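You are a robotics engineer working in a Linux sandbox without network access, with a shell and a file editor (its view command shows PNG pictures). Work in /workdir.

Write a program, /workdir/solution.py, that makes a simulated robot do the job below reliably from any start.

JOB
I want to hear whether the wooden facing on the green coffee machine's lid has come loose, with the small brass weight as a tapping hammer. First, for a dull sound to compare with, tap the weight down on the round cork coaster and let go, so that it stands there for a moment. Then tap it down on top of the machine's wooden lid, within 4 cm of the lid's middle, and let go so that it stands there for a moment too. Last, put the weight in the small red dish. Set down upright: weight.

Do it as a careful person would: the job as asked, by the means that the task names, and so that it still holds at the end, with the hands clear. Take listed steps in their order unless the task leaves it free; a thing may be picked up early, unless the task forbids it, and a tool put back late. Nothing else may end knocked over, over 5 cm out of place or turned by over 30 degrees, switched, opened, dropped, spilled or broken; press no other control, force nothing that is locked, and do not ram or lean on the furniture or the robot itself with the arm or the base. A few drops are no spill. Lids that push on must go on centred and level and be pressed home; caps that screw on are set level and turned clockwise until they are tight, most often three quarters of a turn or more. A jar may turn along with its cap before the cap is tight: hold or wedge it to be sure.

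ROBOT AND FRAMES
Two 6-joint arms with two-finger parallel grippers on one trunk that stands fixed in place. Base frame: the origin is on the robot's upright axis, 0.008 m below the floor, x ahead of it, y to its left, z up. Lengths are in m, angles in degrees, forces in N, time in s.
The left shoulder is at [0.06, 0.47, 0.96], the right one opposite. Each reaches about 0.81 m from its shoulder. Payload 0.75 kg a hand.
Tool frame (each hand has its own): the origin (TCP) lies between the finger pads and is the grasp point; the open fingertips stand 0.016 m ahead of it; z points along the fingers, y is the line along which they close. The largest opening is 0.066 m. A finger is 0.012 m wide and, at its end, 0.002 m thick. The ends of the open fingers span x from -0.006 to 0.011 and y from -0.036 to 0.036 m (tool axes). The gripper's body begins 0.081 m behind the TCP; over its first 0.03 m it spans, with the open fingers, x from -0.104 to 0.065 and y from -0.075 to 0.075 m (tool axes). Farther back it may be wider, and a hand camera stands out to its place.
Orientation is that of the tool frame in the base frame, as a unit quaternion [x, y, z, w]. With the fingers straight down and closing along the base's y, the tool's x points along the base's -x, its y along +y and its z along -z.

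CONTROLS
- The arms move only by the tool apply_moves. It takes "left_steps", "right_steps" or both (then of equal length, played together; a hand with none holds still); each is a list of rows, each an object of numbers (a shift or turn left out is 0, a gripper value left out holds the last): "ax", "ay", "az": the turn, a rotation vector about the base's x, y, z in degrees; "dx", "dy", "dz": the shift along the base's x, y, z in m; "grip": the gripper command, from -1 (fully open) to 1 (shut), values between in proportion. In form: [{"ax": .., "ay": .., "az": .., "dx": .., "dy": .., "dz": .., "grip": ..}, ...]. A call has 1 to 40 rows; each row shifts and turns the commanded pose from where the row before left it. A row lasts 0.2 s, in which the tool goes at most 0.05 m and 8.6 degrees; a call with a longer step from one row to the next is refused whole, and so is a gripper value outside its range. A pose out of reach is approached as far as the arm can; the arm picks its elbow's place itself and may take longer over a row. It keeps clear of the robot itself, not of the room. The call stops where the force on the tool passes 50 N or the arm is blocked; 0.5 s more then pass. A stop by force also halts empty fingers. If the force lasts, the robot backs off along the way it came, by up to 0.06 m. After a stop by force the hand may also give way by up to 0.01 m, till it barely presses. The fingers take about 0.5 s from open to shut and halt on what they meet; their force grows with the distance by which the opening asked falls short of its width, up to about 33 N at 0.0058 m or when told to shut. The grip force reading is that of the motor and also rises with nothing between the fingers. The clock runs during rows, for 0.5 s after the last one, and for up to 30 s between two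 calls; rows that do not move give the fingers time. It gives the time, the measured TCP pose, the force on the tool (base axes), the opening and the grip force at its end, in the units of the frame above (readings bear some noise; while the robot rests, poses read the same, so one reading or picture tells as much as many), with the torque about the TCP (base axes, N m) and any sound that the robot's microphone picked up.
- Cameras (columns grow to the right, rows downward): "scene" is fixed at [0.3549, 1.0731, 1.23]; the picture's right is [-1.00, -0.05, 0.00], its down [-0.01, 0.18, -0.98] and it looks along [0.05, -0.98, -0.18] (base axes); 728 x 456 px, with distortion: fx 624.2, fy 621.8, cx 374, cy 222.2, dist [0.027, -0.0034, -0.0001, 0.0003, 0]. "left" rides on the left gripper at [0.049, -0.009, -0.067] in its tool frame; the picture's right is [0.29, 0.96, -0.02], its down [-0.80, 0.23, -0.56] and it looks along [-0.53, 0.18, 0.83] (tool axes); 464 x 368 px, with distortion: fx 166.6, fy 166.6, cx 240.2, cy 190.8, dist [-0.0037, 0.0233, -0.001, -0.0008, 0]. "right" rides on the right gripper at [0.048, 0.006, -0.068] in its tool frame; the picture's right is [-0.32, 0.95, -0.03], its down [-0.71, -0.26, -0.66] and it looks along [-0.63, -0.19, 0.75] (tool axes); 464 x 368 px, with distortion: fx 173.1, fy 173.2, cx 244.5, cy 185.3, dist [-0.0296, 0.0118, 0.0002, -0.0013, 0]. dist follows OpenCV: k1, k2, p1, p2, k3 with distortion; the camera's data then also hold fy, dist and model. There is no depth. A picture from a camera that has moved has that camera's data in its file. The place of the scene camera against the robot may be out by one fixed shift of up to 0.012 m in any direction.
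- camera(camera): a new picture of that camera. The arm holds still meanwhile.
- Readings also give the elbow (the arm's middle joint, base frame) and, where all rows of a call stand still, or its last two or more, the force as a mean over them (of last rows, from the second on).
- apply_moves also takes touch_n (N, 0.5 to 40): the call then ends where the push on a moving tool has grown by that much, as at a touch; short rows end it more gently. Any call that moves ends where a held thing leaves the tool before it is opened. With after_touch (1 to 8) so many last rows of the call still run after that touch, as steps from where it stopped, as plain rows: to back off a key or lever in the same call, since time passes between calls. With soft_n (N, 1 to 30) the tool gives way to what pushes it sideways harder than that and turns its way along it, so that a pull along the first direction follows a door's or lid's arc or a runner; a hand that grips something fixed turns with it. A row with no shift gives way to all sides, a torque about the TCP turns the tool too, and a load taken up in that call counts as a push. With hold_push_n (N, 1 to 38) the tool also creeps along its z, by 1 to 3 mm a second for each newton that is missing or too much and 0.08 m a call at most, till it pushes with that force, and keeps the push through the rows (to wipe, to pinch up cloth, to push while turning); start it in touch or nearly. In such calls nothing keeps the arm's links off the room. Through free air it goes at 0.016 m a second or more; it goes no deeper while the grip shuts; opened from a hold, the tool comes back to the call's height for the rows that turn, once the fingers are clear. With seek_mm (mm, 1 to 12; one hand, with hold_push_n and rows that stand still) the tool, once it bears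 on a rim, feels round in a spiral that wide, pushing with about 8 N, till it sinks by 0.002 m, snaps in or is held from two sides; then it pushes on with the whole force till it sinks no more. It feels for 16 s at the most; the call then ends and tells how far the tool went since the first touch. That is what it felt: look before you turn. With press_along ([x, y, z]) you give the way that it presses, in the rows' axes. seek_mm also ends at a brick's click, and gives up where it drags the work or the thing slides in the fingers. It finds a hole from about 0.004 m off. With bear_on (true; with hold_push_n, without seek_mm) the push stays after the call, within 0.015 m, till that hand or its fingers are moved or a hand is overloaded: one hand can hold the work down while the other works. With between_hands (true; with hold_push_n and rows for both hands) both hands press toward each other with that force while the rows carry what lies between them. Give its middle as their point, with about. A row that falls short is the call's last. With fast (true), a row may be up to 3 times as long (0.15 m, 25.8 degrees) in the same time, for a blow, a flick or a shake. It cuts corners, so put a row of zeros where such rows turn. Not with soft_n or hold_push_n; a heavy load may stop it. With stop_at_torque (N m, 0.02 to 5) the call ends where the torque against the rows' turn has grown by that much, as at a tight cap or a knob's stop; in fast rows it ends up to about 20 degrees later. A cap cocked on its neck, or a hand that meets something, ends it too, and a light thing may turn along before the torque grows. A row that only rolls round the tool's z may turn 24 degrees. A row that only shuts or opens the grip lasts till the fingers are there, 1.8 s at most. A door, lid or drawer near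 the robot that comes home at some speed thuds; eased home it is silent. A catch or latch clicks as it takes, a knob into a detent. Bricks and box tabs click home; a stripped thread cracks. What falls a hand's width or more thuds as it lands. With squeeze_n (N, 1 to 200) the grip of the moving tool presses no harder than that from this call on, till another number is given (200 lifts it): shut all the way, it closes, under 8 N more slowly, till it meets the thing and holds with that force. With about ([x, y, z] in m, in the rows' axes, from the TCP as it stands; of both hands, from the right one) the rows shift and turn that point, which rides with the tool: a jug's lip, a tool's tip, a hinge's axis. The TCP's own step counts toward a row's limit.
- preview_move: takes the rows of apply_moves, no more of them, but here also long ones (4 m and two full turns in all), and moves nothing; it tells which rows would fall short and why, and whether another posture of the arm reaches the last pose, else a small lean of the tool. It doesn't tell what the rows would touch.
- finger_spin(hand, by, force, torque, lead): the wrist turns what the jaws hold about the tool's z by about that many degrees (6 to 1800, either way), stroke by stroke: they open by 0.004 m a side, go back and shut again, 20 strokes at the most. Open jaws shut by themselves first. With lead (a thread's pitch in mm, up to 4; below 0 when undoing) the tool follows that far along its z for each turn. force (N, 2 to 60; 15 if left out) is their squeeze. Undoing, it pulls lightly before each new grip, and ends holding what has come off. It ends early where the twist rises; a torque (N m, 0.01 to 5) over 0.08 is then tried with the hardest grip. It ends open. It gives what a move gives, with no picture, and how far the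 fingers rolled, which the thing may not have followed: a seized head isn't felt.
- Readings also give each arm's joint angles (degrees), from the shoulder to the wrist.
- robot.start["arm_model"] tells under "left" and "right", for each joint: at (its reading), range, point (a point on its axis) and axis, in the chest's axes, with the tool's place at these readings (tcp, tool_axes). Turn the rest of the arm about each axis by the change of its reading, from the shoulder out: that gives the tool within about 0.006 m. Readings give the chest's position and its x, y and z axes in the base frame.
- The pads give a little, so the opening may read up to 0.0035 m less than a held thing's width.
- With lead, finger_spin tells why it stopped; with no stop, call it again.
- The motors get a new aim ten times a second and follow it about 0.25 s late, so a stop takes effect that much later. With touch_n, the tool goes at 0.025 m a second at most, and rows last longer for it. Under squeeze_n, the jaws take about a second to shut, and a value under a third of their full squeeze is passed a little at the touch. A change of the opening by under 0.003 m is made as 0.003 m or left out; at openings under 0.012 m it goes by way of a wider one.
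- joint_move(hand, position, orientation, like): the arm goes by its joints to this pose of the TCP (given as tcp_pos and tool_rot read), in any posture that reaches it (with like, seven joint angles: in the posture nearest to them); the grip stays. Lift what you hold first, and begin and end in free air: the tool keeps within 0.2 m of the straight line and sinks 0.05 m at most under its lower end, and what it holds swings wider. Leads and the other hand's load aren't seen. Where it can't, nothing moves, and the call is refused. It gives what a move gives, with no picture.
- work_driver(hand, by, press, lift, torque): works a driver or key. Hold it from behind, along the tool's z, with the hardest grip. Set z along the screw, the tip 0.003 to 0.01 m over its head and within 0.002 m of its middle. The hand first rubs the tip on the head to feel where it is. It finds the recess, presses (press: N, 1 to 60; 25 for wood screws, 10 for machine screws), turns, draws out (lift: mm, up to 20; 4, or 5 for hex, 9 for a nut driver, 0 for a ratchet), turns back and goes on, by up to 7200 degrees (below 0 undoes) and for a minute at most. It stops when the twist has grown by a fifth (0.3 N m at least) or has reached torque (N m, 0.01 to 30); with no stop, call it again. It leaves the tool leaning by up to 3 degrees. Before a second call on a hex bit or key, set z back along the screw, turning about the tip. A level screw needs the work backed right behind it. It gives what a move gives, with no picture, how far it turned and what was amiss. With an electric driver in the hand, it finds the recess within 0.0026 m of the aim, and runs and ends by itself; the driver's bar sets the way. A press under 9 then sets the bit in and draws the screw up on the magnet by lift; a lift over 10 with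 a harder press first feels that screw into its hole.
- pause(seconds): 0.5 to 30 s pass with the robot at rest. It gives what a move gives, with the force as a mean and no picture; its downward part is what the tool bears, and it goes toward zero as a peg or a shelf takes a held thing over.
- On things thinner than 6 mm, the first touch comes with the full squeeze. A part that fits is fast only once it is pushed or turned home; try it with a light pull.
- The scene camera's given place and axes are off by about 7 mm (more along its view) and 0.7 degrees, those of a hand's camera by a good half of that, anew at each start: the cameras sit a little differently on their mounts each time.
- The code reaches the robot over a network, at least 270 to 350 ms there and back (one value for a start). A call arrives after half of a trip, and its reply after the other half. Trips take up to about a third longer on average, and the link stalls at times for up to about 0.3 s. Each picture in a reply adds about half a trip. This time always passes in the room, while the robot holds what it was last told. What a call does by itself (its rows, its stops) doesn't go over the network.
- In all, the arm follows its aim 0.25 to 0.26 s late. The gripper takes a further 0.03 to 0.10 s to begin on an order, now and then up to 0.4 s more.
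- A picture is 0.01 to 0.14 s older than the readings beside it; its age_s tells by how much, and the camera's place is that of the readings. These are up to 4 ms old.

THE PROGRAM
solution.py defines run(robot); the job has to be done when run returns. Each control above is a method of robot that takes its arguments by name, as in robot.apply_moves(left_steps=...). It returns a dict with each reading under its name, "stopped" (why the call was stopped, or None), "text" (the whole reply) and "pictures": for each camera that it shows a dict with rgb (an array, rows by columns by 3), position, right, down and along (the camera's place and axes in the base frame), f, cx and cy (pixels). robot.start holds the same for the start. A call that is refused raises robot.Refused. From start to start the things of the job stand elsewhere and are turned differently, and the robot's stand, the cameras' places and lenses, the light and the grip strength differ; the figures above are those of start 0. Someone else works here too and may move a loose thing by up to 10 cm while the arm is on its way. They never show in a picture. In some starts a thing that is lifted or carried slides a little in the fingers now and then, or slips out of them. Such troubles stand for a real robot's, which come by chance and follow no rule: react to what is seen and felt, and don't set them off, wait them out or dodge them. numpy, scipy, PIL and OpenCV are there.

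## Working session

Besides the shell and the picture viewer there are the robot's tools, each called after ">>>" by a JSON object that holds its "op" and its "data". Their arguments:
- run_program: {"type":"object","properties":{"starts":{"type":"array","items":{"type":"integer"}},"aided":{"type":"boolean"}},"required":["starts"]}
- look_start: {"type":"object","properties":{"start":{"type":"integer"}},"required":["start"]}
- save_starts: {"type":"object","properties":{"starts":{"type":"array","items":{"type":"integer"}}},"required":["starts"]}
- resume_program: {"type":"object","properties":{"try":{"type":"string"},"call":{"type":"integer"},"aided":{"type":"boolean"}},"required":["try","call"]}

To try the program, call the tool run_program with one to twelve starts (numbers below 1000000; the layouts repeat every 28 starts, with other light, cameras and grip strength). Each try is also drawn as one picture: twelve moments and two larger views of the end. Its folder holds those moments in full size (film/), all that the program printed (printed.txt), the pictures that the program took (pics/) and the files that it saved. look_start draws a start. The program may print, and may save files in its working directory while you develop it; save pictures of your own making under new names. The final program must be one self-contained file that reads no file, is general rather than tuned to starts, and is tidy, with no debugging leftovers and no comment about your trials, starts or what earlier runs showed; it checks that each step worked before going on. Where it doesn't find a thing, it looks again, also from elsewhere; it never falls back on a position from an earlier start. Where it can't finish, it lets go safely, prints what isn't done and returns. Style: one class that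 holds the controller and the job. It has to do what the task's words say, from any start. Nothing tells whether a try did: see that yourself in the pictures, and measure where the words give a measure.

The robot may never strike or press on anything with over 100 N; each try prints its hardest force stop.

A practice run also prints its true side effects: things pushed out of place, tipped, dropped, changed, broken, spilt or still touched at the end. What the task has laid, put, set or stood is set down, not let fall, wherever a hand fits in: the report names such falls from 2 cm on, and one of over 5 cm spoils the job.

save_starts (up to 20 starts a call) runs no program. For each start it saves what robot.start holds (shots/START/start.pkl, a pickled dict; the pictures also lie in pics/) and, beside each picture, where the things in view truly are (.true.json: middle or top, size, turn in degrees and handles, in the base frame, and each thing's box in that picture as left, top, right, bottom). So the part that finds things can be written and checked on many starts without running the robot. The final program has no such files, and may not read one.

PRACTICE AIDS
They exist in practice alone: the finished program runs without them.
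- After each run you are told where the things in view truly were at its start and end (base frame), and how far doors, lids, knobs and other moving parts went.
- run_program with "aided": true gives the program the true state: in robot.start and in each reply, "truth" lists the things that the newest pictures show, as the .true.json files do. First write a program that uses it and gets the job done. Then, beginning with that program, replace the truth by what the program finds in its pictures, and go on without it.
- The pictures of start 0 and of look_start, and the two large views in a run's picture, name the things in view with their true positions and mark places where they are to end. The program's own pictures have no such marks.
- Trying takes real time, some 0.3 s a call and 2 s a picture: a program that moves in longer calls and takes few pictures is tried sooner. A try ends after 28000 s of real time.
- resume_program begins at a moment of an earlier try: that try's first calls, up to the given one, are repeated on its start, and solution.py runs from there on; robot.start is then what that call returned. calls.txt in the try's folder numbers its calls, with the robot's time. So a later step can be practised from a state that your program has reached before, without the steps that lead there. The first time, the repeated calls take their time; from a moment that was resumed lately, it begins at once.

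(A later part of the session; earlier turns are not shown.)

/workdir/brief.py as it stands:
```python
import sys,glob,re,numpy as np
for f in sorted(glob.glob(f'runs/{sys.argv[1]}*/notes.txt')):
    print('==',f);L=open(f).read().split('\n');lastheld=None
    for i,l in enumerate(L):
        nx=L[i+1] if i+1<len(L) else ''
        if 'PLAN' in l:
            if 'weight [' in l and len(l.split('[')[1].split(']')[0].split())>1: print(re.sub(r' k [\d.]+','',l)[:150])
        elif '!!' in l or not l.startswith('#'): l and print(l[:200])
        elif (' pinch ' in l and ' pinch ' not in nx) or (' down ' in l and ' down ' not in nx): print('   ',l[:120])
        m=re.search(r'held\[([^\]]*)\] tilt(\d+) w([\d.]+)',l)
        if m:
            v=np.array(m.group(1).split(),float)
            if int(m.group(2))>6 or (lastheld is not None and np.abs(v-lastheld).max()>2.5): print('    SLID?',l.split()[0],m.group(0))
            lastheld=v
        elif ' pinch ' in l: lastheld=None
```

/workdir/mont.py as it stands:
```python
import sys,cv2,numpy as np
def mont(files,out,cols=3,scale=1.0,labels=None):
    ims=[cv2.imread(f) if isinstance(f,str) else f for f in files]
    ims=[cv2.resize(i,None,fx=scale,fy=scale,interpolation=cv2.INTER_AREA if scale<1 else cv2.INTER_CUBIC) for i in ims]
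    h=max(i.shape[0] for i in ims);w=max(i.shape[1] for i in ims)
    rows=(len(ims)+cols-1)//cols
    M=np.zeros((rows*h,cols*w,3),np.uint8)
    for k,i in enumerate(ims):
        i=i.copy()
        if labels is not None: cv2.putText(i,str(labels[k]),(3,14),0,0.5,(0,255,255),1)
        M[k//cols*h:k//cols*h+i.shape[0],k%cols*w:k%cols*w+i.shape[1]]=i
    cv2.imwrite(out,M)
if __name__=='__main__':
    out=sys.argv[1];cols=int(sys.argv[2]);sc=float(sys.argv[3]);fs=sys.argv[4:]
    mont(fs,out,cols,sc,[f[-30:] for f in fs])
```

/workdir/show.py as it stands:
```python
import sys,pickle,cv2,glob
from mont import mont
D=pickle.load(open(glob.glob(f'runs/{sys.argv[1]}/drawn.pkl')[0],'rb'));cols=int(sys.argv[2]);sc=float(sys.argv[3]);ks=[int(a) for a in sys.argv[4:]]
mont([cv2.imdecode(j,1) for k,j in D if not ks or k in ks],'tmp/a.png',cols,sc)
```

>>> {"op": "run_program", "data": {"starts": [1,5,15,17,18,19,20,21], "aided": true}}

```text
start 1: the program ran to its end; ended at 237 s after 134 calls; force stops 0; side effects: none; picture: runs/011_start1/film.png
truly, at the start (base frame, m): hundred gram weight middle [0.299, 0.144, 0.804], turned 23.0 degrees; cork coaster middle [0.28, -0.012, 0.791], turned 100.0 degrees; coffee machine middle [0.568, -0.049, 0.901], turned -96.0 degrees; garlic dish middle [0.389, 0.128, 0.804], turned 178.0 degrees; capsule lid middle [0.504, -0.042, 1.017], turned to -0.0 degrees (shut 0.0, open 85.0); pantry door latch bolt middle [0.255, -0.795, 0.979], slid to -0.0 (shut 0.0, open 0.012); kettle lid middle [0.528, -0.22, 0.994], turned to -0.0 degrees (shut 0.0, open 82.0); pantry door handle middle [0.322, -0.828, 0.98], turned to -0.0 degrees (shut 0.0, open 38.0); coffee machine power button middle [0.61, -0.025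, 1.017], slid to -0.0 (shut 0.0, open 0.003); sealed box of medium roast capsules middle [0.674, 0.167, 0.993], turned -89.0 degrees; coffee machine espresso button middle [0.607, -0.054, 1.017], slid to -0.0 (shut 0.0, open 0.003); coffee machine lungo button middle [0.604, -0.082, 1.017], slid to -0.0 (shut 0.0, open 0.003)
truly, at the end (base frame, m): hundred gram weight middle [0.388, 0.123, 0.81], turned 14.0 degrees; cork coaster middle [0.281, -0.012, 0.791], turned 100.0 degrees; coffee machine middle [0.568, -0.049, 0.901], turned -96.0 degrees; garlic dish middle [0.387, 0.121, 0.804], turned -179.0 degrees; pantry door latch bolt middle [0.255, -0.795, 0.979], slid to -0.0 (shut 0.0, open 0.012); kettle lid middle [0.528, -0.22, 0.994], turned to -0.0 degrees (shut 0.0, open 82.0); pantry door handle middle [0.322, -0.828, 0.98], turned to -0.0 degrees (shut 0.0, open 38.0)
truly, parts that move: capsule lid turns from 0 (shut) to 85 (open) degrees: -0 at the start, -0 to -0 on the way, -0 at the end; pantry door latch bolt slides from 0 (shut) to 12 (open) mm: -0 at the start, -0 to -0 on the way, -0 at the end; kettle lid turns from 0 (shut) to 82 (open) degrees: -0 at the start, -0 to -0 on the way, -0 at the end; pantry door handle turns from 0 (shut) to 38 (open) degrees: -0 at the start, -0 to -0 on the way, -0 at the end; coffee machine power button slides from 0 (shut) to 3 (open) mm: -0 at the start, -0 to -0 on the way, -0 at the end; coffee machine espresso button slides from 0 (shut) to 3 (open) mm: -0 at the start, -0 to -0 on the way, -0 at the end; coffee machine lungo button slides from 0 (shut) to 3 (open) mm: -0 at the start, -0 to -0 on the way, -0 at the end; tap spout turns from 0 (shut) to 60 (open) degrees: 0 at the start, 0 to 0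 on the way, 0 at the end
Set down and let go: coaster.
Set down and let go: lid.
Set down and let go: dish.

start 5: the program ran to its end; ended at 785 s after 473 calls; force stops 0; side effects: weight tipped; picture: runs/011_start5/film.png
truly, at the start (base frame, m): hundred gram weight middle [0.416, 0.065, 0.791], turned -160.0 degrees; cork coaster middle [0.405, -0.053, 0.778], turned -82.0 degrees; coffee machine middle [0.638, -0.044, 0.889], turned -102.0 degrees; garlic dish middle [0.38, 0.175, 0.792], turned 158.0 degrees; capsule lid middle [0.575, -0.03, 1.006], turned to -0.0 degrees (shut 0.0, open 85.0); kettle lid middle [0.581, -0.211, 0.982], turned to -0.0 degrees (shut 0.0, open 82.0); coffee machine lungo button middle [0.671, -0.08, 1.005], slid to -0.0 (shut 0.0, open 0.003); coffee machine espresso button middle [0.676, -0.052, 1.005], slid to -0.0 (shut 0.0, open 0.003); kettle switch middle [0.522, -0.133, 0.811], turned to 0.0 degrees (shut 0.0, open 14.0); coffee machine power button middle [0.682, -0.024, 1.005], slid to -0.0 (shut 0.0, open 0.003); dishwasher start button middle [0.277, 0.155, 0.722], slid to -0.0 (shut 0.0, open 0.003); dishwasher programme dial middle [0.274, 0.201, 0.72], turned to 0.0 degrees (shut 0.0, open 120.0)
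truly, at the end (base frame, m): hundred gram weight middle [0.482, 0.011, 0.787], turned -20.0 degrees; cork coaster middle [0.405, -0.053, 0.778], turned -82.0 degrees; coffee machine middle [0.638, -0.044, 0.889], turned -102.0 degrees; garlic dish middle [0.38, 0.175, 0.792], turned 158.0 degrees; pantry door latch bolt middle [0.253, -0.759, 0.968], slid to -0.0 (shut 0.0, open 0.012); pantry door handle middle [0.317, -0.798, 0.968], turned to -0.0 degrees (shut 0.0, open 38.0); kettle lid middle [0.581, -0.211, 0.982], turned to -0.0 degrees (shut 0.0, open 82.0)
truly, parts that move: capsule lid turns from 0 (shut) to 85 (open) degrees: -0 at the start, -0 to -0 on the way, -0 at the end; kettle lid turns from 0 (shut) to 82 (open) degrees: -0 at the start, -0 to -0 on the way, -0 at the end; coffee machine lungo button slides from 0 (shut) to 3 (open) mm: -0 at the start, -0 to -0 on the way, -0 at the end; coffee machine espresso button slides from 0 (shut) to 3 (open) mm: -0 at the start, -0 to -0 on the way, -0 at the end; kettle switch turns from 0 (shut) to 14 (open) degrees: 0 at the start, 0 to 0 on the way, 0 at the end; coffee machine power button slides from 0 (shut) to 3 (open) mm: -0 at the start, -0 to -0 on the way, -0 at the end; dishwasher start button slides from 0 (shut) to 3 (open) mm: -0 at the start, -0 to -0 on the way, -0 at the end; dishwasher programme dial turns from 0 (shut) to 120 (open) degrees: 0 at the start, 0 to 0 on the way, 0 at the end
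Set down and let go: coaster.
Set down and let go: lid.
Not done: dish (the weight did not get to the dish).

start 15: the program ran to its end; ended at 291 s after 167 calls; force stops 0; side effects: none; picture: runs/011_start15/film.png
truly, at the start (base frame, m): hundred gram weight middle [0.338, 0.119, 0.843], turned 167.0 degrees; cork coaster middle [0.394, -0.056, 0.83], turned 44.0 degrees; coffee machine middle [0.66, -0.103, 0.946], turned -91.0 degrees; garlic dish middle [0.574, 0.064, 0.844], turned 107.0 degrees; kettle lid middle [0.635, -0.286, 1.043], turned to -0.0 degrees (shut 0.0, open 82.0); tap spout middle [0.658, 0.652, 1.09], turned to 0.0 degrees (shut 0.0, open 60.0)
truly, at the end (base frame, m): hundred gram weight middle [0.577, 0.061, 0.85], turned -164.0 degrees; cork coaster middle [0.394, -0.056, 0.83], turned 44.0 degrees; coffee machine middle [0.66, -0.103, 0.946], turned -91.0 degrees; garlic dish middle [0.572, 0.065, 0.844], turned 107.0 degrees; kettle lid middle [0.635, -0.286, 1.043], turned to -0.0 degrees (shut 0.0, open 82.0); tap spout middle [0.658, 0.652, 1.09], turned to 0.0 degrees (shut 0.0, open 60.0)
truly, parts that move: kettle lid turns from 0 (shut) to 82 (open) degrees: -0 at the start, -0 to -0 on the way, -0 at the end; tap spout turns from 0 (shut) to 60 (open) degrees: 0 at the start, 0 to 0 on the way, 0 at the end; capsule lid turns from 0 (shut) to 85 (open) degrees: -0 at the start, -0 to -0 on the way, -0 at the end; kettle switch turns from 0 (shut) to 14 (open) degrees: 0 at the start, 0 to 0 on the way, 0 at the end; dishwasher start button slides from 0 (shut) to 3 (open) mm: -0 at the start, -0 to -0 on the way, -0 at the end; coffee machine lungo button slides from 0 (shut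) to 3 (open) mm: -0 at the start, -0 to -0 on the way, -0 at the end; coffee machine espresso button slides from 0 (shut) to 3 (open) mm: -0 at the start, -0 to -0 on the way, -0 at the end; coffee machine power button slides from 0 (shut) to 3 (open) mm: -0 at the start, -0 to -0 on the way, -0 at the end
Set down and let go: coaster.
Set down and let go: lid.
Set down and let go: dish.

start 17: the program ran to its end; ended at 296 s after 171 calls; force stops 0; side effects: none; picture: runs/011_start17/film.png
truly, at the start (base frame, m): hundred gram weight middle [0.29, 0.103, 0.819], turned 43.0 degrees; cork coaster middle [0.28, -0.128, 0.806], turned 127.0 degrees; coffee machine middle [0.59, -0.078, 0.92], turned -98.0 degrees; garlic dish middle [0.556, 0.077, 0.82], turned -171.0 degrees; capsule lid middle [0.525, -0.069, 1.039], turned to -0.0 degrees (shut 0.0, open 85.0); kettle lid middle [0.544, -0.252, 1.015], turned to -0.0 degrees (shut 0.0, open 82.0); coffee machine lungo button middle [0.626, -0.113, 1.038], slid to -0.0 (shut 0.0, open 0.003); coffee machine espresso button middle [0.63, -0.084, 1.038], slid to -0.0 (shut 0.0, open 0.003); coffee machine power button middle [0.634, -0.055, 1.038], slid to -0.0 (shut 0.0, open 0.003); kettle switch middle [0.478, -0.177, 0.839], turned to 0.0 degrees (shut 0.0, open 14.0); tap spout middle [0.678, 0.653, 1.061], turned to 0.0 degrees (shut 0.0, open 60.0); glass kettle middle [0.523, -0.229, 0.92], turned 131.0 degrees
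truly, at the end (base frame, m): hundred gram weight middle [0.559, 0.078, 0.826], turned 54.0 degrees; cork coaster middle [0.28, -0.128, 0.806], turned 127.0 degrees; coffee machine middle [0.59, -0.078, 0.92], turned -98.0 degrees; garlic dish middle [0.554, 0.08, 0.82], turned -171.0 degrees; kettle lid middle [0.544, -0.252, 1.015], turned to -0.0 degrees (shut 0.0, open 82.0); pantry door latch bolt middle [0.246, -0.834, 1.0], slid to -0.0 (shut 0.0, open 0.012); pantry door handle middle [0.314, -0.869, 1.001], turned to -0.0 degrees (shut 0.0, open 38.0); glass kettle middle [0.523, -0.229, 0.92], turned 131.0 degrees
truly, parts that move: capsule lid turns from 0 (shut) to 85 (open) degrees: -0 at the start, -0 to -0 on the way, -0 at the end; kettle lid turns from 0 (shut) to 82 (open) degrees: -0 at the start, -0 to -0 on the way, -0 at the end; coffee machine lungo button slides from 0 (shut) to 3 (open) mm: -0 at the start, -0 to -0 on the way, -0 at the end; coffee machine espresso button slides from 0 (shut) to 3 (open) mm: -0 at the start, -0 to -0 on the way, -0 at the end; coffee machine power button slides from 0 (shut) to 3 (open) mm: -0 at the start, -0 to -0 on the way, -0 at the end; kettle switch turns from 0 (shut) to 14 (open) degrees: 0 at the start, 0 to 0 on the way, 0 at the end; tap spout turns from 0 (shut) to 60 (open) degrees: 0 at the start, 0 to 0 on the way, 0 at the end; pantry light switch turns from -5 (shut) to 5 (open) degrees: -5 at the start, -5 to -5 on the way, -5 at the end
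Set down and let go: coaster.
Set down and let go: lid.
Set down and let go: dish.

start 18: the program ran to its end; ended at 171 s after 100 calls; force stops 0; side effects: none; picture: runs/011_start18/film.png
truly, at the start (base frame, m): hundred gram weight middle [0.408, 0.202, 0.828], turned 112.0 degrees; cork coaster middle [0.347, -0.016, 0.815], turned 153.0 degrees; coffee machine middle [0.571, 0.012, 0.93], turned -94.0 degrees; garlic dish middle [0.542, 0.21, 0.829], turned 115.0 degrees; capsule lid middle [0.504, 0.016, 1.05], turned to -0.0 degrees (shut 0.0, open 85.0); pantry door latch bolt middle [0.305, -0.804, 1.011], slid to -0.0 (shut 0.0, open 0.012); coffee machine power button middle [0.614, 0.038, 1.049], slid to -0.0 (shut 0.0, open 0.003); pantry door handle middle [0.374, -0.84, 1.011], turned to -0.0 degrees (shut 0.0, open 38.0); coffee machine espresso button middle [0.612, 0.009, 1.049], slid to -0.0 (shut 0.0, open 0.003); kettle lid middle [0.603, -0.215, 1.026], turned to -0.0 degrees (shut 0.0, open 82.0); coffee machine lungo button middle [0.61, -0.021, 1.049], slid to -0.0 (shut 0.0, open 0.003)
truly, at the end (base frame, m): hundred gram weight middle [0.495, 0.017, 1.07], turned 113.0 degrees; cork coaster middle [0.347, -0.016, 0.815], turned 153.0 degrees; coffee machine middle [0.571, 0.012, 0.93], turned -94.0 degrees; garlic dish middle [0.542, 0.21, 0.829], turned 115.0 degrees; pantry door latch bolt middle [0.305, -0.804, 1.011], slid to -0.0 (shut 0.0, open 0.012); pantry door handle middle [0.374, -0.84, 1.011], turned to -0.0 degrees (shut 0.0, open 38.0); kettle lid middle [0.603, -0.215, 1.026], turned to -0.0 degrees (shut 0.0, open 82.0)
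truly, parts that move: capsule lid turns from 0 (shut) to 85 (open) degrees: -0 at the start, -0 to -0 on the way, -0 at the end; pantry door latch bolt slides from 0 (shut) to 12 (open) mm: -0 at the start, -0 to -0 on the way, -0 at the end; coffee machine power button slides from 0 (shut) to 3 (open) mm: -0 at the start, -0 to -0 on the way, -0 at the end; pantry door handle turns from 0 (shut) to 38 (open) degrees: -0 at the start, -0 to -0 on the way, -0 at the end; coffee machine espresso button slides from 0 (shut) to 3 (open) mm: -0 at the start, -0 to -0 on the way, -0 at the end; kettle lid turns from 0 (shut) to 82 (open) degrees: -0 at the start, -0 to -0 on the way, -0 at the end; coffee machine lungo button slides from 0 (shut) to 3 (open) mm: -0 at the start, -0 to -0 on the way, -0 at the end; kettle switch turns from 0 (shut) to 14 (open) degrees: 0 at the start, 0 to 0 on the way, 0 at the end
Set down and let go: coaster.
Set down and let go: lid.
Not done: dish (no hand can take the weight to the dish).

start 19: the program ran to its end; ended at 346 s after 200 calls; force stops 0; side effects: none; picture: runs/011_start19/film.png
truly, at the start (base frame, m): hundred gram weight middle [0.335, 0.026, 0.842], turned 27.0 degrees; cork coaster middle [0.341, -0.232, 0.828], turned 60.0 degrees; coffee machine middle [0.646, -0.038, 0.945], turned -95.0 degrees; garlic dish middle [0.469, 0.095, 0.842], turned 131.0 degrees; kettle lid middle [0.642, -0.289, 1.042], turned to -0.0 degrees (shut 0.0, open 82.0)
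truly, at the end (base frame, m): hundred gram weight middle [0.467, 0.098, 0.848], turned 53.0 degrees; cork coaster middle [0.341, -0.232, 0.828], turned 60.0 degrees; coffee machine middle [0.646, -0.038, 0.945], turned -95.0 degrees; garlic dish middle [0.467, 0.097, 0.842], turned 132.0 degrees; kettle lid middle [0.642, -0.289, 1.042], turned to -0.0 degrees (shut 0.0, open 82.0)
truly, parts that move: kettle lid turns from 0 (shut) to 82 (open) degrees: -0 at the start, -0 to -0 on the way, -0 at the end; capsule lid turns from 0 (shut) to 85 (open) degrees: -0 at the start, -0 to -0 on the way, -0 at the end; kettle switch turns from 0 (shut) to 14 (open) degrees: 0 at the start, 0 to 0 on the way, 0 at the end; coffee machine lungo button slides from 0 (shut) to 3 (open) mm: -0 at the start, -0 to -0 on the way, -0 at the end; coffee machine espresso button slides from 0 (shut) to 3 (open) mm: -0 at the start, -0 to -0 on the way, -0 at the end; dishwasher start button slides from 0 (shut) to 3 (open) mm: -0 at the start, -0 to -0 on the way, -0 at the end; coffee machine power button slides from 0 (shut) to 3 (open) mm: -0 at the start, -0 to -0 on the way, -0 at the end; dishwasher power button slides from 0 (shut) to 3 (open) mm: -0 at the start, -0 to -0 on the way, -0 at the end
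Set down and let go: coaster.
Set down and let go: lid.
Set down and let go: dish.

start 20: the program ran to its end; ended at 394 s after 219 calls; force stops 0; side effects: none; picture: runs/011_start20/film.png
truly, at the start (base frame, m): hundred gram weight middle [0.302, 0.157, 0.839], turned -163.0 degrees; cork coaster middle [0.346, 0.038, 0.826], turned -73.0 degrees; coffee machine middle [0.642, -0.082, 0.943], turned -103.0 degrees; garlic dish middle [0.543, 0.168, 0.84], turned -79.0 degrees; kettle lid middle [0.578, -0.257, 1.041], turned to -0.0 degrees (shut 0.0, open 82.0); pantry door handle middle [0.284, -0.867, 1.026], turned to -0.0 degrees (shut 0.0, open 38.0); glass kettle middle [0.56, -0.231, 0.943], turned 126.0 degrees
truly, at the end (base frame, m): hundred gram weight middle [0.542, 0.168, 0.846], turned -137.0 degrees; cork coaster middle [0.346, 0.039, 0.826], turned -73.0 degrees; coffee machine middle [0.642, -0.082, 0.943], turned -103.0 degrees; garlic dish middle [0.544, 0.167, 0.84], turned -79.0 degrees; kettle lid middle [0.578, -0.257, 1.041], turned to -0.0 degrees (shut 0.0, open 82.0); pantry door handle middle [0.284, -0.867, 1.026], turned to -0.0 degrees (shut 0.0, open 38.0); glass kettle middle [0.56, -0.231, 0.943], turned 126.0 degrees
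truly, parts that move: kettle lid turns from 0 (shut) to 82 (open) degrees: -0 at the start, -0 to -0 on the way, -0 at the end; pantry door handle turns from 0 (shut) to 38 (open) degrees: -0 at the start, -0 to -0 on the way, -0 at the end; capsule lid turns from 0 (shut) to 85 (open) degrees: -0 at the start, -0 to -0 on the way, -0 at the end; kettle switch turns from 0 (shut) to 14 (open) degrees: 0 at the start, 0 to 0 on the way, 0 at the end; coffee machine lungo button slides from 0 (shut) to 3 (open) mm: -0 at the start, -0 to -0 on the way, -0 at the end; coffee machine espresso button slides from 0 (shut) to 3 (open) mm: -0 at the start, -0 to -0 on the way, -0 at the end; coffee machine power button slides from 0 (shut) to 3 (open) mm: -0 at the start, -0 to -0 on the way, -0 at the end; dishwasher start button slides from 0 (shut) to 3 (open) mm: -0 at the start, -0 to -0 on the way, -0 at the end
Set down and let go: coaster.
Set down and let go: lid.
Set down and let go: dish.

start 21: the program ran to its end; ended at 299 s after 173 calls; force stops 0; side effects: none; picture: runs/011_start21/film.png
truly, at the start (base frame, m): hundred gram weight middle [0.403, 0.116, 0.825], turned 40.0 degrees; cork coaster middle [0.333, -0.008, 0.812], turned 74.0 degrees; coffee machine middle [0.659, 0.026, 0.927], turned -91.0 degrees; garlic dish middle [0.404, 0.253, 0.826], turned -21.0 degrees; pantry door latch bolt middle [0.409, -0.779, 1.008], slid to -0.0 (shut 0.0, open 0.012); capsule lid middle [0.592, 0.027, 1.047], turned to -0.0 degrees (shut 0.0, open 85.0); pantry door handle middle [0.482, -0.806, 1.009], turned to -0.0 degrees (shut 0.0, open 38.0)
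truly, at the end (base frame, m): hundred gram weight middle [0.406, 0.252, 0.832], turned 54.0 degrees; cork coaster middle [0.334, -0.007, 0.812], turned 74.0 degrees; coffee machine middle [0.659, 0.026, 0.927], turned -91.0 degrees; garlic dish middle [0.405, 0.253, 0.826], turned -21.0 degrees; pantry door latch bolt middle [0.409, -0.779, 1.008], slid to -0.0 (shut 0.0, open 0.012); pantry door handle middle [0.482, -0.806, 1.009], turned to -0.0 degrees (shut 0.0, open 38.0)
truly, parts that move: pantry door latch bolt slides from 0 (shut) to 12 (open) mm: -0 at the start, -0 to -0 on the way, -0 at the end; capsule lid turns from 0 (shut) to 85 (open) degrees: -0 at the start, -0 to -0 on the way, -0 at the end; pantry door handle turns from 0 (shut) to 38 (open) degrees: -0 at the start, -0 to -0 on the way, -0 at the end; kettle lid turns from 0 (shut) to 82 (open) degrees: -0 at the start, -0 to -0 on the way, -0 at the end; kettle switch turns from 0 (shut) to 14 (open) degrees: 0 at the start, 0 to 0 on the way, 0 at the end; coffee machine lungo button slides from 0 (shut) to 3 (open) mm: -0 at the start, -0 to -0 on the way, -0 at the end; coffee machine espresso button slides from 0 (shut) to 3 (open) mm: -0 at the start, -0 to -0 on the way, -0 at the end; coffee machine power button slides from 0 (shut) to 3 (open) mm: -0 at the start, -0 to -0 on the way, -0 at the end
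Set down and let go: coaster.
Set down and let go: lid.
Set down and let go: dish.
```

```bash
cd /workdir && python3 brief.py 011 | grep -E '==|!!|SLID' | cut -c1-170 | head -40; echo; python3 brief.py 011_start5 | cut -c1-150| head -24;  tail -6 runs/011_start18/notes.txt | cut -c1-220; grep PLAN runs/011_start18/notes.txt | cut -c1-150
```

```text
== runs/011_start1/notes.txt
== runs/011_start15/notes.txt
== runs/011_start17/notes.txt
== runs/011_start18/notes.txt
    SLID? #50 held[-4.2 -4.3 -2.1] tilt1 w0.0221
== runs/011_start19/notes.txt
    SLID? #94 held[  2.1 -13.4 -10.8] tilt1 w0.0224
    SLID? #97 held[  1.6 -13.7  -7.1] tilt2 w0.0224
    SLID? #99 held[  1.4 -10.7  -5.5] tilt0 w0.0224
== runs/011_start20/notes.txt
== runs/011_start21/notes.txt
== runs/011_start5/notes.txt
    SLID? #126 held[  1.   -1.  -22.9] tilt7 w0.0115
    SLID? #130 held[  1.6  -0.4 -23.9] tilt7 w0.0111
    SLID? #282 held[  1.4  -0.4 -24.1] tilt7 w0.0115
    SLID? #294 held[  1.8  -2.6 -23.8] tilt10 w0.0111
    SLID? #296 held[  1.5  -1.9 -23.9] tilt12 w0.0111
    SLID? #298 held[  1.9  -2.9 -24.4] tilt13 w0.0111
    SLID? #308 held[  2.   -2.7 -23.7] tilt12 w0.0111
    SLID? #310 held[  1.4  -2.1 -24.2] tilt14 w0.0111
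    SLID? #312 held[  1.5  -2.9 -24.4] tilt14 w0.0111
    SLID? #322 held[  1.6  -3.1 -24.4] tilt10 w0.0111
    SLID? #324 held[  1.8  -3.1 -24.4] tilt13 w0.0111
    SLID? #326 held[  1.6  -3.2 -24.4] tilt14 w0.0111
    SLID? #336 held[  1.7  -3.6 -24. ] tilt15 w0.0107
    SLID? #338 held[  1.9  -3.3 -24.8] tilt18 w0.0107
    SLID? #340 held[  2.4  -3.8 -24.8] tilt15 w0.0107
    SLID? #350 held[  2.4  -3.6 -24.6] tilt16 w0.0107
    SLID? #352 held[  2.9  -3.7 -24.7] tilt17 w0.0107
    SLID? #354 held[  2.6  -3.5 -24.2] tilt19 w0.0107
    SLID? #364 held[  2.2  -3.5 -24. ] tilt17 w0.0107
    SLID? #366 held[  2.2  -4.3 -23.9] tilt19 w0.0107
    SLID? #368 held[  2.5  -3.6 -23.7] tilt20 w0.0107
    SLID? #378 held[  3.4  -4.3 -24.2] tilt20 w0.0107
    SLID? #380 held[  2.7  -3.9 -24. ] tilt20 w0.0107
    SLID? #382 held[  2.2  -4.1 -24. ] tilt22 w0.0107
    SLID? #392 held[  2.7  -4.1 -23.7] tilt20 w0.0107
    SLID? #394 held[  2.9  -4.8 -23.5] tilt20 w0.0107
    SLID? #396 held[  2.3  -4.1 -23.3] tilt21 w0.0107
    SLID? #406 held[  2.5  -3.4 -23.7] tilt21 w0.0107

== runs/011_start5/notes.txt
#25 PLAN coaster right cost 0.3 [22.  0. 22.] counter weight [407.3 -54.6 778.1] t 43.9 ([0.416, 0.065, 0.791], 0.776, 0)
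    #38 pinch [-0.7 -0.4  0.6] F [5.6, 8.9, -1.8] 0.0659 ([0.416, 0.065, 0.791], 0.776, 0)
    #57 down [1.4 2.2 0.6] F [0.5, -2.6, 7.6] 0.0215 ([0.406, -0.052, 0.797], 0.781, 1)
#63 PLAN lid right cost 1.6 [40.  0. 40.] coaster weight [ 567.8  -31.3 1009.3] t 112.0 ([0.407, -0.052, 0.797], 0.781, 0)
    #74 pinch [-0.4 -0.6 -0.1] F [0.0, 1.1, 3.8] 0.0659 ([0.407, -0.052, 0.797], 0.781, 0)
    #90 down [-0.4  1.5 -1.3] F [2.0, 2.4, 6.7] 0.0215 ([0.564, -0.029, 1.025], 1.009, 1)
#96 PLAN counter right cost 7.9 [40.  0. 40.] lid weight [315. -70. 775.] t 166.7 ([0.564, -0.029, 1.025], 1.009, 0)
    #106 pinch [0.2 0.1 0.4] F [-23.4, -19.3, -8.7] 0.0659 ([0.564, -0.029, 1.025], 1.009, 0)
    #122 down [-1.9 -2.4 24.1] F [7.6, 11.6, 10.9] 0.0115 ([0.314, -0.072, 0.792], 0.775, 4)
    SLID? #126 held[  1.   -1.  -22.9] tilt7 w0.0115
    SLID? #130 held[  1.6  -0.4 -23.9] tilt7 w0.0111
    #136 down [-2.5 -2.7 24. ] F [7.1, 10.6, 10.5] 0.0115 ([0.314, -0.072, 0.792], 0.775, 5)
    #150 down [-2.  -2.4 24.1] F [4.1, 6.3, 17.8] 0.0111 ([0.314, -0.072, 0.792], 0.775, 4)
    #164 down [-1.8 -2.5 24. ] F [9.4, 12.7, 12.0] 0.0115 ([0.314, -0.071, 0.792], 0.775, 4)
    #178 down [-1.9 -2.9 23.8] F [2.6, 5.0, 11.7] 0.0115 ([0.314, -0.072, 0.792], 0.775, 3)
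    #192 down [-1.6 -2.5 24. ] F [-0.5, -3.3, 14.0] 0.0111 ([0.314, -0.071, 0.792], 0.775, 3)
    #206 down [-1.8 -2.1 23.8] F [8.0, 13.6, 11.9] 0.0115 ([0.314, -0.071, 0.792], 0.775, 3)
    #220 down [-1.6 -3.3 23.4] F [8.2, 10.6, 13.5] 0.0115 ([0.315, -0.072, 0.791], 0.776, 0)
    #234 down [-1.4 -2.5 23.8] F [5.8, 7.0, 13.1] 0.0111 ([0.315, -0.071, 0.791], 0.775, 2)
    #248 down [-1.6 -2.2 23.5] F [3.9, 6.2, 16.5] 0.0115 ([0.315, -0.071, 0.791], 0.775, 2)
    #262 down [-2.  -2.3 23.7] F [3.4, 7.2, 15.9] 0.0111 ([0.314, -0.071, 0.792], 0.775, 2)
    #276 down [-2.2 -2.4 23.4] F [0.9, -0.3, 14.3] 0.0115 ([0.314, -0.071, 0.791], 0.775, 1)
    SLID? #282 held[  1.4  -0.4 -24.1] tilt7 w0.0115
#88 down [-1.1  1.1  5.2] F [-20.1, 19.8, -13.2] 0.0221 ([0.494, 0.019, 1.076], 1.06, 1)
#89 down [ 1.1 -1.8 -1.4] F [21.3, -21.5, 10.4] 0.0221 ([0.496, 0.016, 1.07], 1.054, 0)
#90 down [ 0.4 -0.6 -1.2] F [20.7, -21.4, 10.9] 0.0221 ([0.495, 0.017, 1.07], 1.053, 1)
#91 down [ 0.1 -0.3 -1. ] F [-11.7, 12.0, -6.6] 0.0221 ([0.495, 0.018, 1.07], 1.053, 1)
#92 down [ 0.1 -0.2 -1.1] F [-7.5, 5.5, 1.1] 0.0221 ([0.495, 0.018, 1.07], 1.053, 1)
#98 left c:0.23 l:1.00 (n32 s1 r0.1 e0.3) w:0.74 <+1.15 150> (n34 s0 r0.3 e-0.1)  | l[ 6.8 -1.2 -0.2] w[ 5.6 -2.1  0. ]
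#26 PLAN coaster left cost 0.1 [24.  0. 24.] counter weight [355.9 -18.7 805.6] t 44.7 k 1.043 ([0.408, 0.202, 0.828], 0.812, 0)
#42 PLAN coaster left cost 0.3 [24.] counter weight [353.  -15.9 817.7] t 71.8 k 1.020 ([0.396, 0.213, 0.897], 0.881, 1)
#63 PLAN lid left cost 1.0 [36.  0. 36.] coaster weight [ 501.2   14.8 1052.5] t 105.5 k 1.018 ([0.349, -0.017, 0.834], 0.818, 0)
#77 PLAN lid left cost 0.5 [36.] coaster weight [ 500.9   15.  1053. ] t 127.2 k 1.017 ([0.34, 0.005, 0.898], 0.881, 1)
```

```bash
cd /workdir && grep -vE ' (down|pinch) ' runs/011_start19/notes.txt | sed -E 's/ r[0-9.]+ e-?[0-9.]+//g; s/ <[^>]*>//' | cut -c1-190 | head -48; sed -n '/^#11[3-9]/,$p' runs/011_start1/notes.txt | cut -c1-170
```

```text
#0 scene c:0.97 (Mn36 s1) d:1.00 (Mn36 s2) w:0.36 (Mn23 s0)  | c[ 19.9 -12.8   4.6] d[ 13.4 -10.9   4.6] w[18.3 -4.   4.6]
#11 right c:1.00 (n36 s0) d:0.85 (n36 s1) l:0.87 (Mn13 s1) w:0.57 (n25 s7)  | c[16.5 -0.   7.1] d[10.1 -0.3  7.2] l[-19.9  23.    0. ] w[13.4 -1.3  5.6]
#11 right d:0.93 (n36 s1) l:0.66 (n18 s6) w:0.76 (n27 s1)  | d[ 1.6  7.2 11. ] l[-19.1  34.4  -1.5] w[4.8 6.9 9.3]
#24 left c:0.93 (n14 s0) d:0.97 (n36 s1) l:0.55 (n12 s9) w:0.51 (n25 s2)  | c[ 6.1  6.6 17.3] d[ 1.3  4.1 17.4] l[-26.   27.2   9.1] w[ 5.2  3.3 15.8]
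#24 left c:0.97 (n36 s2) d:1.00 (n36 s2) l:0.54 w:0.84 (n17 s0)  | c[ 3.8  5.4 16.5] d[-1.3  4.2 16.7] w[ 2.2  2.9 15. ]
#24 PLAN coaster right cost 0.3 [22.  0. 22.] counter weight [ 344.8 -226.6  847.1] t 41.7 k 1.013 ([0.335, 0.026, 0.842], 0.825, 0)
#29 right d:0.90 (n27 s4) w:0.87 (n33 s1)  | d[-7.3  6.6 17.3] w[-4.3  5.9 15.8]
#31 right d:0.90 (n17 s0)  | d[-7.3  6.6 17.1]
#32 right d:0.91 (n16 s0)  | d[-7.4  6.7 17.1]
#35 right d:0.93 (n15 s0) w:0.33  | d[-7.5  6.8 17.1]
#39 right c:0.32 d:0.91 (n35 s0) l:0.70 w:0.70 (Mn30 s0)  | d[-7.   7.  16.8] w[-3.8  6.  16.5]
#39 PLAN coaster right cost 0.0 [22.  0. 22.] counter weight [ 337.2 -223.6  847.3] t 71.2 k 1.006 ([0.317, -0.049, 0.842], 0.825, 0)
#42 right d:0.94 (n34 s0) l:0.48 w:0.87 (n30 s1)  | d[-7.4  6.4 16.7] w[-4.8  5.6 16.1]
#44 right d:0.89 (n34 s0) w:0.86 (n33 s2)  | d[-7.5  6.2 15.4] w[-5.3  5.5 14.4]
#46 right d:0.82 (n34 s0) w:0.86 (n35 s1)  | d[-7.6  6.  14.9] w[-5.6  5.4 13.6]
#48 right d:0.74 (n36 s1) w:0.85 (n36 s2)  | d[-7.5  5.7 14.8] w[-5.5  5.3 13.2]
#50 right d:0.71 (n31 s0) w:0.85 (n37 s1)  | d[-7.6  5.6 14.7] w[-5.6  5.2 13. ]
#52 PLAN coaster right cost 0.0 [22.] counter weight [ 335.8 -225.7  845.1] t 92.5 k 1.005 ([0.309, -0.062, 0.902], 0.885, 1)
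#55 right c:1.00 (n36 s0) l:0.59 held[  0.7  -8.3 -10.7] tilt1 w0.0224 | c[-5.1  6.  13.7]
#57 right c:1.00 (n31 s1) l:0.24 held[  0.2  -7.7 -10.3] tilt1 w0.0224 | c[-4.7  5.9 12.6]
#59 right c:1.00 (n27 s2) held[-1.2 -6.9 -9.5] tilt1 w0.0224 | c[-4.2  5.6 10.9]
#75 right c:1.00 (n34 s0) d:0.66 (n17 s1) l:0.54 w:0.82 (n34 s0)  | c[-4.   5.1 10.7] d[-6.9  5.4 11.1] w[-4.1  6.  10.5]
#75 PLAN lid right cost 3.1 [46.  0. 46.] coaster weight [ 542.9  -14.1 1073.4] t 128.4 k 1.012 ([0.342, -0.232, 0.847], 0.831, 0)
#77 right c:1.00 (n19 s1) l:0.49 w:0.87 (n35 s0)  | c[-3.8  5.2 10.3] w[-3.9  6.   9.9]
#79 right c:1.00 (n32 s2) l:0.39 w:0.82 (n37 s0)  | c[-3.5  5.4  9.3] w[-3.6  6.3  9. ]
#81 right c:1.00 (n31 s2) l:0.41 w:0.75 (n39 s1)  | c[-3.4  5.6  7.8] w[-3.5  6.4  7.5]
#83 right c:1.00 (n31 s2) l:0.37 w:0.70 (n43 s0)  | c[-3.3  5.5  6.2] w[-3.5  6.3  6.2]
#87 right c:1.00 (n29 s2) l:0.37 w:0.70 (n42 s1)  | c[-3.4  5.5  4.9] w[-3.7  6.1  5. ]
#89 PLAN lid right cost 1.7 [46.] coaster weight [ 544.   -13.2 1068.4] t 151.3 k 1.032 ([0.321, -0.253, 0.917], 0.9, 1)
#92 right l:0.70 (Mn13 s0) held[  2.2 -13.3  -7.7] tilt1 w0.0224 | l[-5.7 28.7 -2.8]
#94 right l:0.66 held[  2.1 -13.4 -10.8] tilt1 w0.0224 | 
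#95 right l:0.67 held[  2.1 -13.4 -10.8] tilt1 w0.0224 | 
#97 right l:0.89 (Mn25 s10) held[  1.6 -13.7  -7.1] tilt2 w0.0224 | l[-3.2  9.6 -1.9]
#97 PLAN lid right cost 2.7 [46.] coaster weight [ 565.6  -21.8 1069.2] t 165.1 k 1.035 ([0.545, -0.046, 1.143], 1.126, 2)
#99 right l:0.92 (n25 s8) held[  1.4 -10.7  -5.5] tilt0 w0.0224 | l[-3.4  7.3 -1.2]
#101 right l:0.93 (n27 s10) held[ 1.2 -9.6 -3.8] tilt1 w0.0224 | l[-4.4  5.5 -0.6]
#103 right l:1.00 (n30 s6) held[ 1.3 -9.  -4.7] tilt1 w0.0224 | l[-6.5  5.2 -0.1]
#118 right l:1.00 (n31 s2) w:0.62 (n37 s0)  | l[-7.1  5.1  0.1] w[-6.2  5.6  0.3]
#118 PLAN counter right cost 11.0 [46.  0. 46.] lid weight [ 315.  -105.   829.6] t 197.1 k 1.037 ([0.571, -0.032, 1.087], 1.071, 0)
#121 right l:0.98 (n22 s2) w:0.64 (n34 s1)  | l[-7.1  5.   0.3] w[-6.5  5.4  0.6]
#123 right l:1.00 (n25 s1) w:0.67 (n37 s1)  | l[-7.2  5.   0.5] w[-6.5  5.4  0.6]
#125 right l:1.00 (n26 s0) w:0.61 (n39 s1)  | l[-7.3  4.9  0.7] w[-6.4  5.5  0.6]
#127 right l:1.00 (n28 s1) w:0.62 (n47 s2)  | l[-7.2  5.   0.7] w[-6.3  5.6  0.5]
#134 right l:1.00 (n27 s0) w:0.60 (n44 s1)  | l[-7.1  5.   0.8] w[-6.3  5.5  0.6]
#136 PLAN counter right cost 8.8 [46.] lid weight [ 315.  -105.   829.5] t 227.1 k 1.039 ([0.55, -0.052, 1.151], 1.135, 0)
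#139 right c:0.20 l:0.51 held[-0.3 -4.4 -1. ] tilt0 w0.0224 | 
#141 right c:0.47 l:0.48 held[-0.2 -5.3 -0.6] tilt1 w0.0224 | 
#143 right c:0.43 held[-0.7 -4.8 -0.7] tilt1 w0.0224 | 
#113 right d:1.00 (n27 s0 r0.2 e-0.1) held[ 5.3 -0.1 -1.1] tilt1 w0.0214 | d[-2.  -5.6  1.9]
#115 right d:1.00 (n25 s0 r0.2 e-0.1) held[ 5.   0.6 -0.9] tilt0 w0.0214 | d[-2.  -5.5  2. ]
#117 right d:0.99 (n23 s0 r0.3 e-0.2) held[ 4.3  0.8 -1.3] tilt1 w0.0214 | d[-1.9 -5.4  1.9]
#117 down [-1.3 -1.5 23.8] F [2.5, 2.8, 3.5] 0.0214 ([0.387, 0.125, 0.834], 0.819, 1)
#118 down [-2.6 -3.8 19.1] F [-17.0, -30.3, -0.5] 0.0214 ([0.386, 0.123, 0.83], 0.814, 0)
#119 down [-1.9 -1.9 14.9] F [-15.9, -28.6, 1.1] 0.0214 ([0.387, 0.125, 0.825], 0.81, 0)
#120 down [ 0.1  1.4 14.4] F [-2.4, -3.3, 4.8] 0.0214 ([0.388, 0.128, 0.825], 0.809, 1)
#121 down [-0.3 -2.8  7.3] F [-17.6, -30.6, 0.6] 0.0214 ([0.388, 0.124, 0.818], 0.802, 0)
#122 down [0.5 3.2 6.4] F [4.6, 7.5, 3.2] 0.0214 ([0.389, 0.13, 0.817], 0.801, 1)
#123 down [-1.2 -0.5  0.6] F [-2.2, -4.7, 2.2] 0.0214 ([0.387, 0.126, 0.811], 0.795, 0)
#124 down [ 0.4  1.2 -0.6] F [0.4, 0.3, 6.2] 0.0214 ([0.389, 0.128, 0.81], 0.794, 1)
#125 down [ 1.3  2.7 -0.4] F [7.4, 15.2, 9.1] 0.0214 ([0.39, 0.129, 0.81], 0.794, 1)
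#126 down [ 0.8  1.4 -0.4] F [-3.4, -3.6, 6.4] 0.0214 ([0.389, 0.128, 0.81], 0.794, 1)
#132 right d:0.87 (n35 s40 r0.2 e1.0) (Mn35 s0 r0.2 e-0.2) w:0.96 <+1.31 70> (n31 s1 r0.5 e-0.2)  | d[-1.8 -3.6  1.9] w[ 0.8 -1.9  0.7]
```

```bash
cd /workdir && python3 show.py 011_start19 3 0.5 11 24 92 94; grep -h -E '^#[0-9]{1,2} (left|right) ' runs/01[01]*/notes.txt /dev/null | head -0; for f in runs/008* runs/01[01]*; do echo -n "$f "; grep -E '^#[0-9]+ (left|right) ' $f/notes.txt | head -4 | sed -E 's/.*(l:[0-9.]+( \(M?n[0-9]+ s[0-9]+)?).*\|(.*)/\1 \3/; s/[cdw]\[[^]]*\]//g; s/^#.*/-/' | tr -s ' ' | tr '\n' '|'; echo; done
```

```text
runs/008_start1 l:0.72 (Mn26 s1 l[-13.3 -0.8 10.7]|l:0.85 (n37 s11 l[-3. -0.4 5.3] |l:0.99 (n37 s3 l[ 2.2 -3.5 -2.9] |l:1.00 (n40 s1 l[ 2.6 -6.9 -1.3]|
runs/008_start2 l:0.64 (Mn20 s0 l[-47.6 -2.3 1.6]|l:0.75 (n22 s11 l[-36.1 -6.5 -2.4] |l:0.92 (n35 s43 l[ 2.3 -13.1 0.4] |l:1.00 (n38 s0 l[ 1.9 -13.1 0.3]|
runs/008_start3 l:0.65 (Mn20 s0 l[30.8 5.4 4.2] |l:0.73 (n23 s25 l[4.5 2.7 5.1] |l:0.99 (n36 s1 l[6.4 1.6 2.8] |l:1.00 (n38 s0 l[6.9 1.3 3.3] |
runs/008_start4 l:0.62 (Mn31 s1 l[24. 7. -6.1] |l:0.71 (n30 s11 l[5.2 8.2 6.8]|l:0.98 (n25 s3 l[3.9 7.8 4.3] |l:1.00 (n35 s4 l[2.1 8. 1.6] |
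runs/008_start5 l:0.74 (Mn30 s0 l[ 6.8 0.9 -1.3] |l:0.83 (n31 s4 l[ 5. -1.2 -0.1] |l:1.00 (n37 s1 l[ 5.5 -2.1 -3.4] |l:1.00 (n37 s1 l[ 5.9 -4.1 -3.8] |
runs/008_start6 l:0.65 (Mn16 s0 l[-40.7 12.2 5.9]|l:0.74 (n24 s41 l[ 1. -7.3 -2.3] |l:0.93 (n36 s2 l[ 2.5 -7.1 -3. ] |l:1.00 (n33 s1 l[ 5.5 -3.1 -4.5]|
runs/010_start10 l:0.71 (Mn23 s1 l[ 0.2 -9.7 -4.5]|l:0.85 (n28 s1 l[-0.5 -8.7 -5.1] |l:1.00 (n36 s1 l[ 0.6 -10.8 -5.3] |l:1.00 (n38 s0 l[ 0.7 -11.2 -4.7]|
runs/010_start11 l:0.70 (Mn26 s0 l[-1.9 0.8 -0.7]|l:0.86 (n35 s0 l[-1.5 -0.1 1. ] |l:0.98 (n36 s0 l[ 0.7 -0.3 -0.7] |l:1.00 (n39 s0 l[ 2.6 -0.7 -2.2]|
runs/010_start13 l:0.55 |l:0.99 (Mn23 s0 l[11.7 -0.2 3.1] |l:0.96 (n36 s2 l[15.4 3.7 -8.2] |l:1.00 (n36 s1 l[15.5 4.6 -9.2] |
runs/010_start14 l:0.68 (Mn32 s0 l[34.3 3.2 -0.8]|l:0.76 (n36 s9 l[13. -8. -2.2] |l:1.00 (n25 s1 l[13.5 0.5 -6.7] |l:1.00 (n33 s3 l[12.5 5.1 -9.2]|
runs/010_start8 l:0.71 (Mn12 s0 l[-128.4 506.4 6.6] |-|-|-|
runs/010_start9 l:0.58 |l:0.71 (Mn21 s1 l[-8.9 1.4 -1.5] |l:0.99 (n35 s1 l[-7.1 -0. 2.2] |l:0.99 (n38 s1 l[-5.1 -2.3 2.5] |
runs/011_start1 l:0.72 (Mn30 s2 l[-22.2 1.2 15.8]|l:0.84 (n33 s13 l[-12.4 2.6 11.9] |l:0.98 (n37 s10 l[-3.5 -3.4 -2.1] |l:1.00 (n38 s3 l[-2.7 -8.7 0.6]|
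runs/011_start15 l:0.54 |l:0.86 |l:0.92 (Mn31 s1 l[ 25.4 -10.8 1.7] |l:0.87 (n31 s5 l[22.3 -8.9 1.5] |
runs/011_start17 l:0.70 (Mn20 s0 l[ 2.1 4. -2.4]|l:0.91 (n29 s2 l[ 7. 1.2 -7.9] |l:0.93 (n34 s1 l[ 7.1 1.6 -6.2] |l:1.00 (n37 s1 l[ 8.2 -2.1 -5.1]|
runs/011_start18 l:0.89 (Mn36 s0 l[ 4.8 3.1 -9.7] |l:0.90 (n33 s1 l[ 0.7 0.1 -6.1] |l:1.00 (n36 s3 l[12.5 -1.1 -9. ] |l:1.00 (n38 s1 l[15.2 -2.2 -8.9]|
runs/011_start19 l:0.87 (Mn13 s1 l[-19.9 23. 0. ] |l:0.66 (n18 s6 l[-19.1 34.4 -1.5] |l:0.55 (n12 s9 l[-26. 27.2 9.1] |l:0.54 |
runs/011_start20 l:0.70 |l:0.83 (Mn17 s1 l[-37.5 29.9 4.9] |l:0.49 |l:0.45 |
runs/011_start21 l:0.74 (Mn31 s1 l[25.5 9.9 6.8] |l:0.70 (n30 s3 l[20.9 1.3 6.9] |l:0.95 (n16 s7 l[15.5 1.5 3.3] |l:0.98 (n27 s7 l[13.1 4. -1.1] |
runs/011_start5 l:0.74 (Mn30 s0 l[ 8.1 0.6 -0.7] |l:0.84 (n33 s4 l[ 4.1 -1.6 2.1] |l:0.99 (n36 s1 l[ 5.5 -2.8 -0.3] |l:1.00 (n37 s1 l[ 5.3 -4.2 -1.7] |
```

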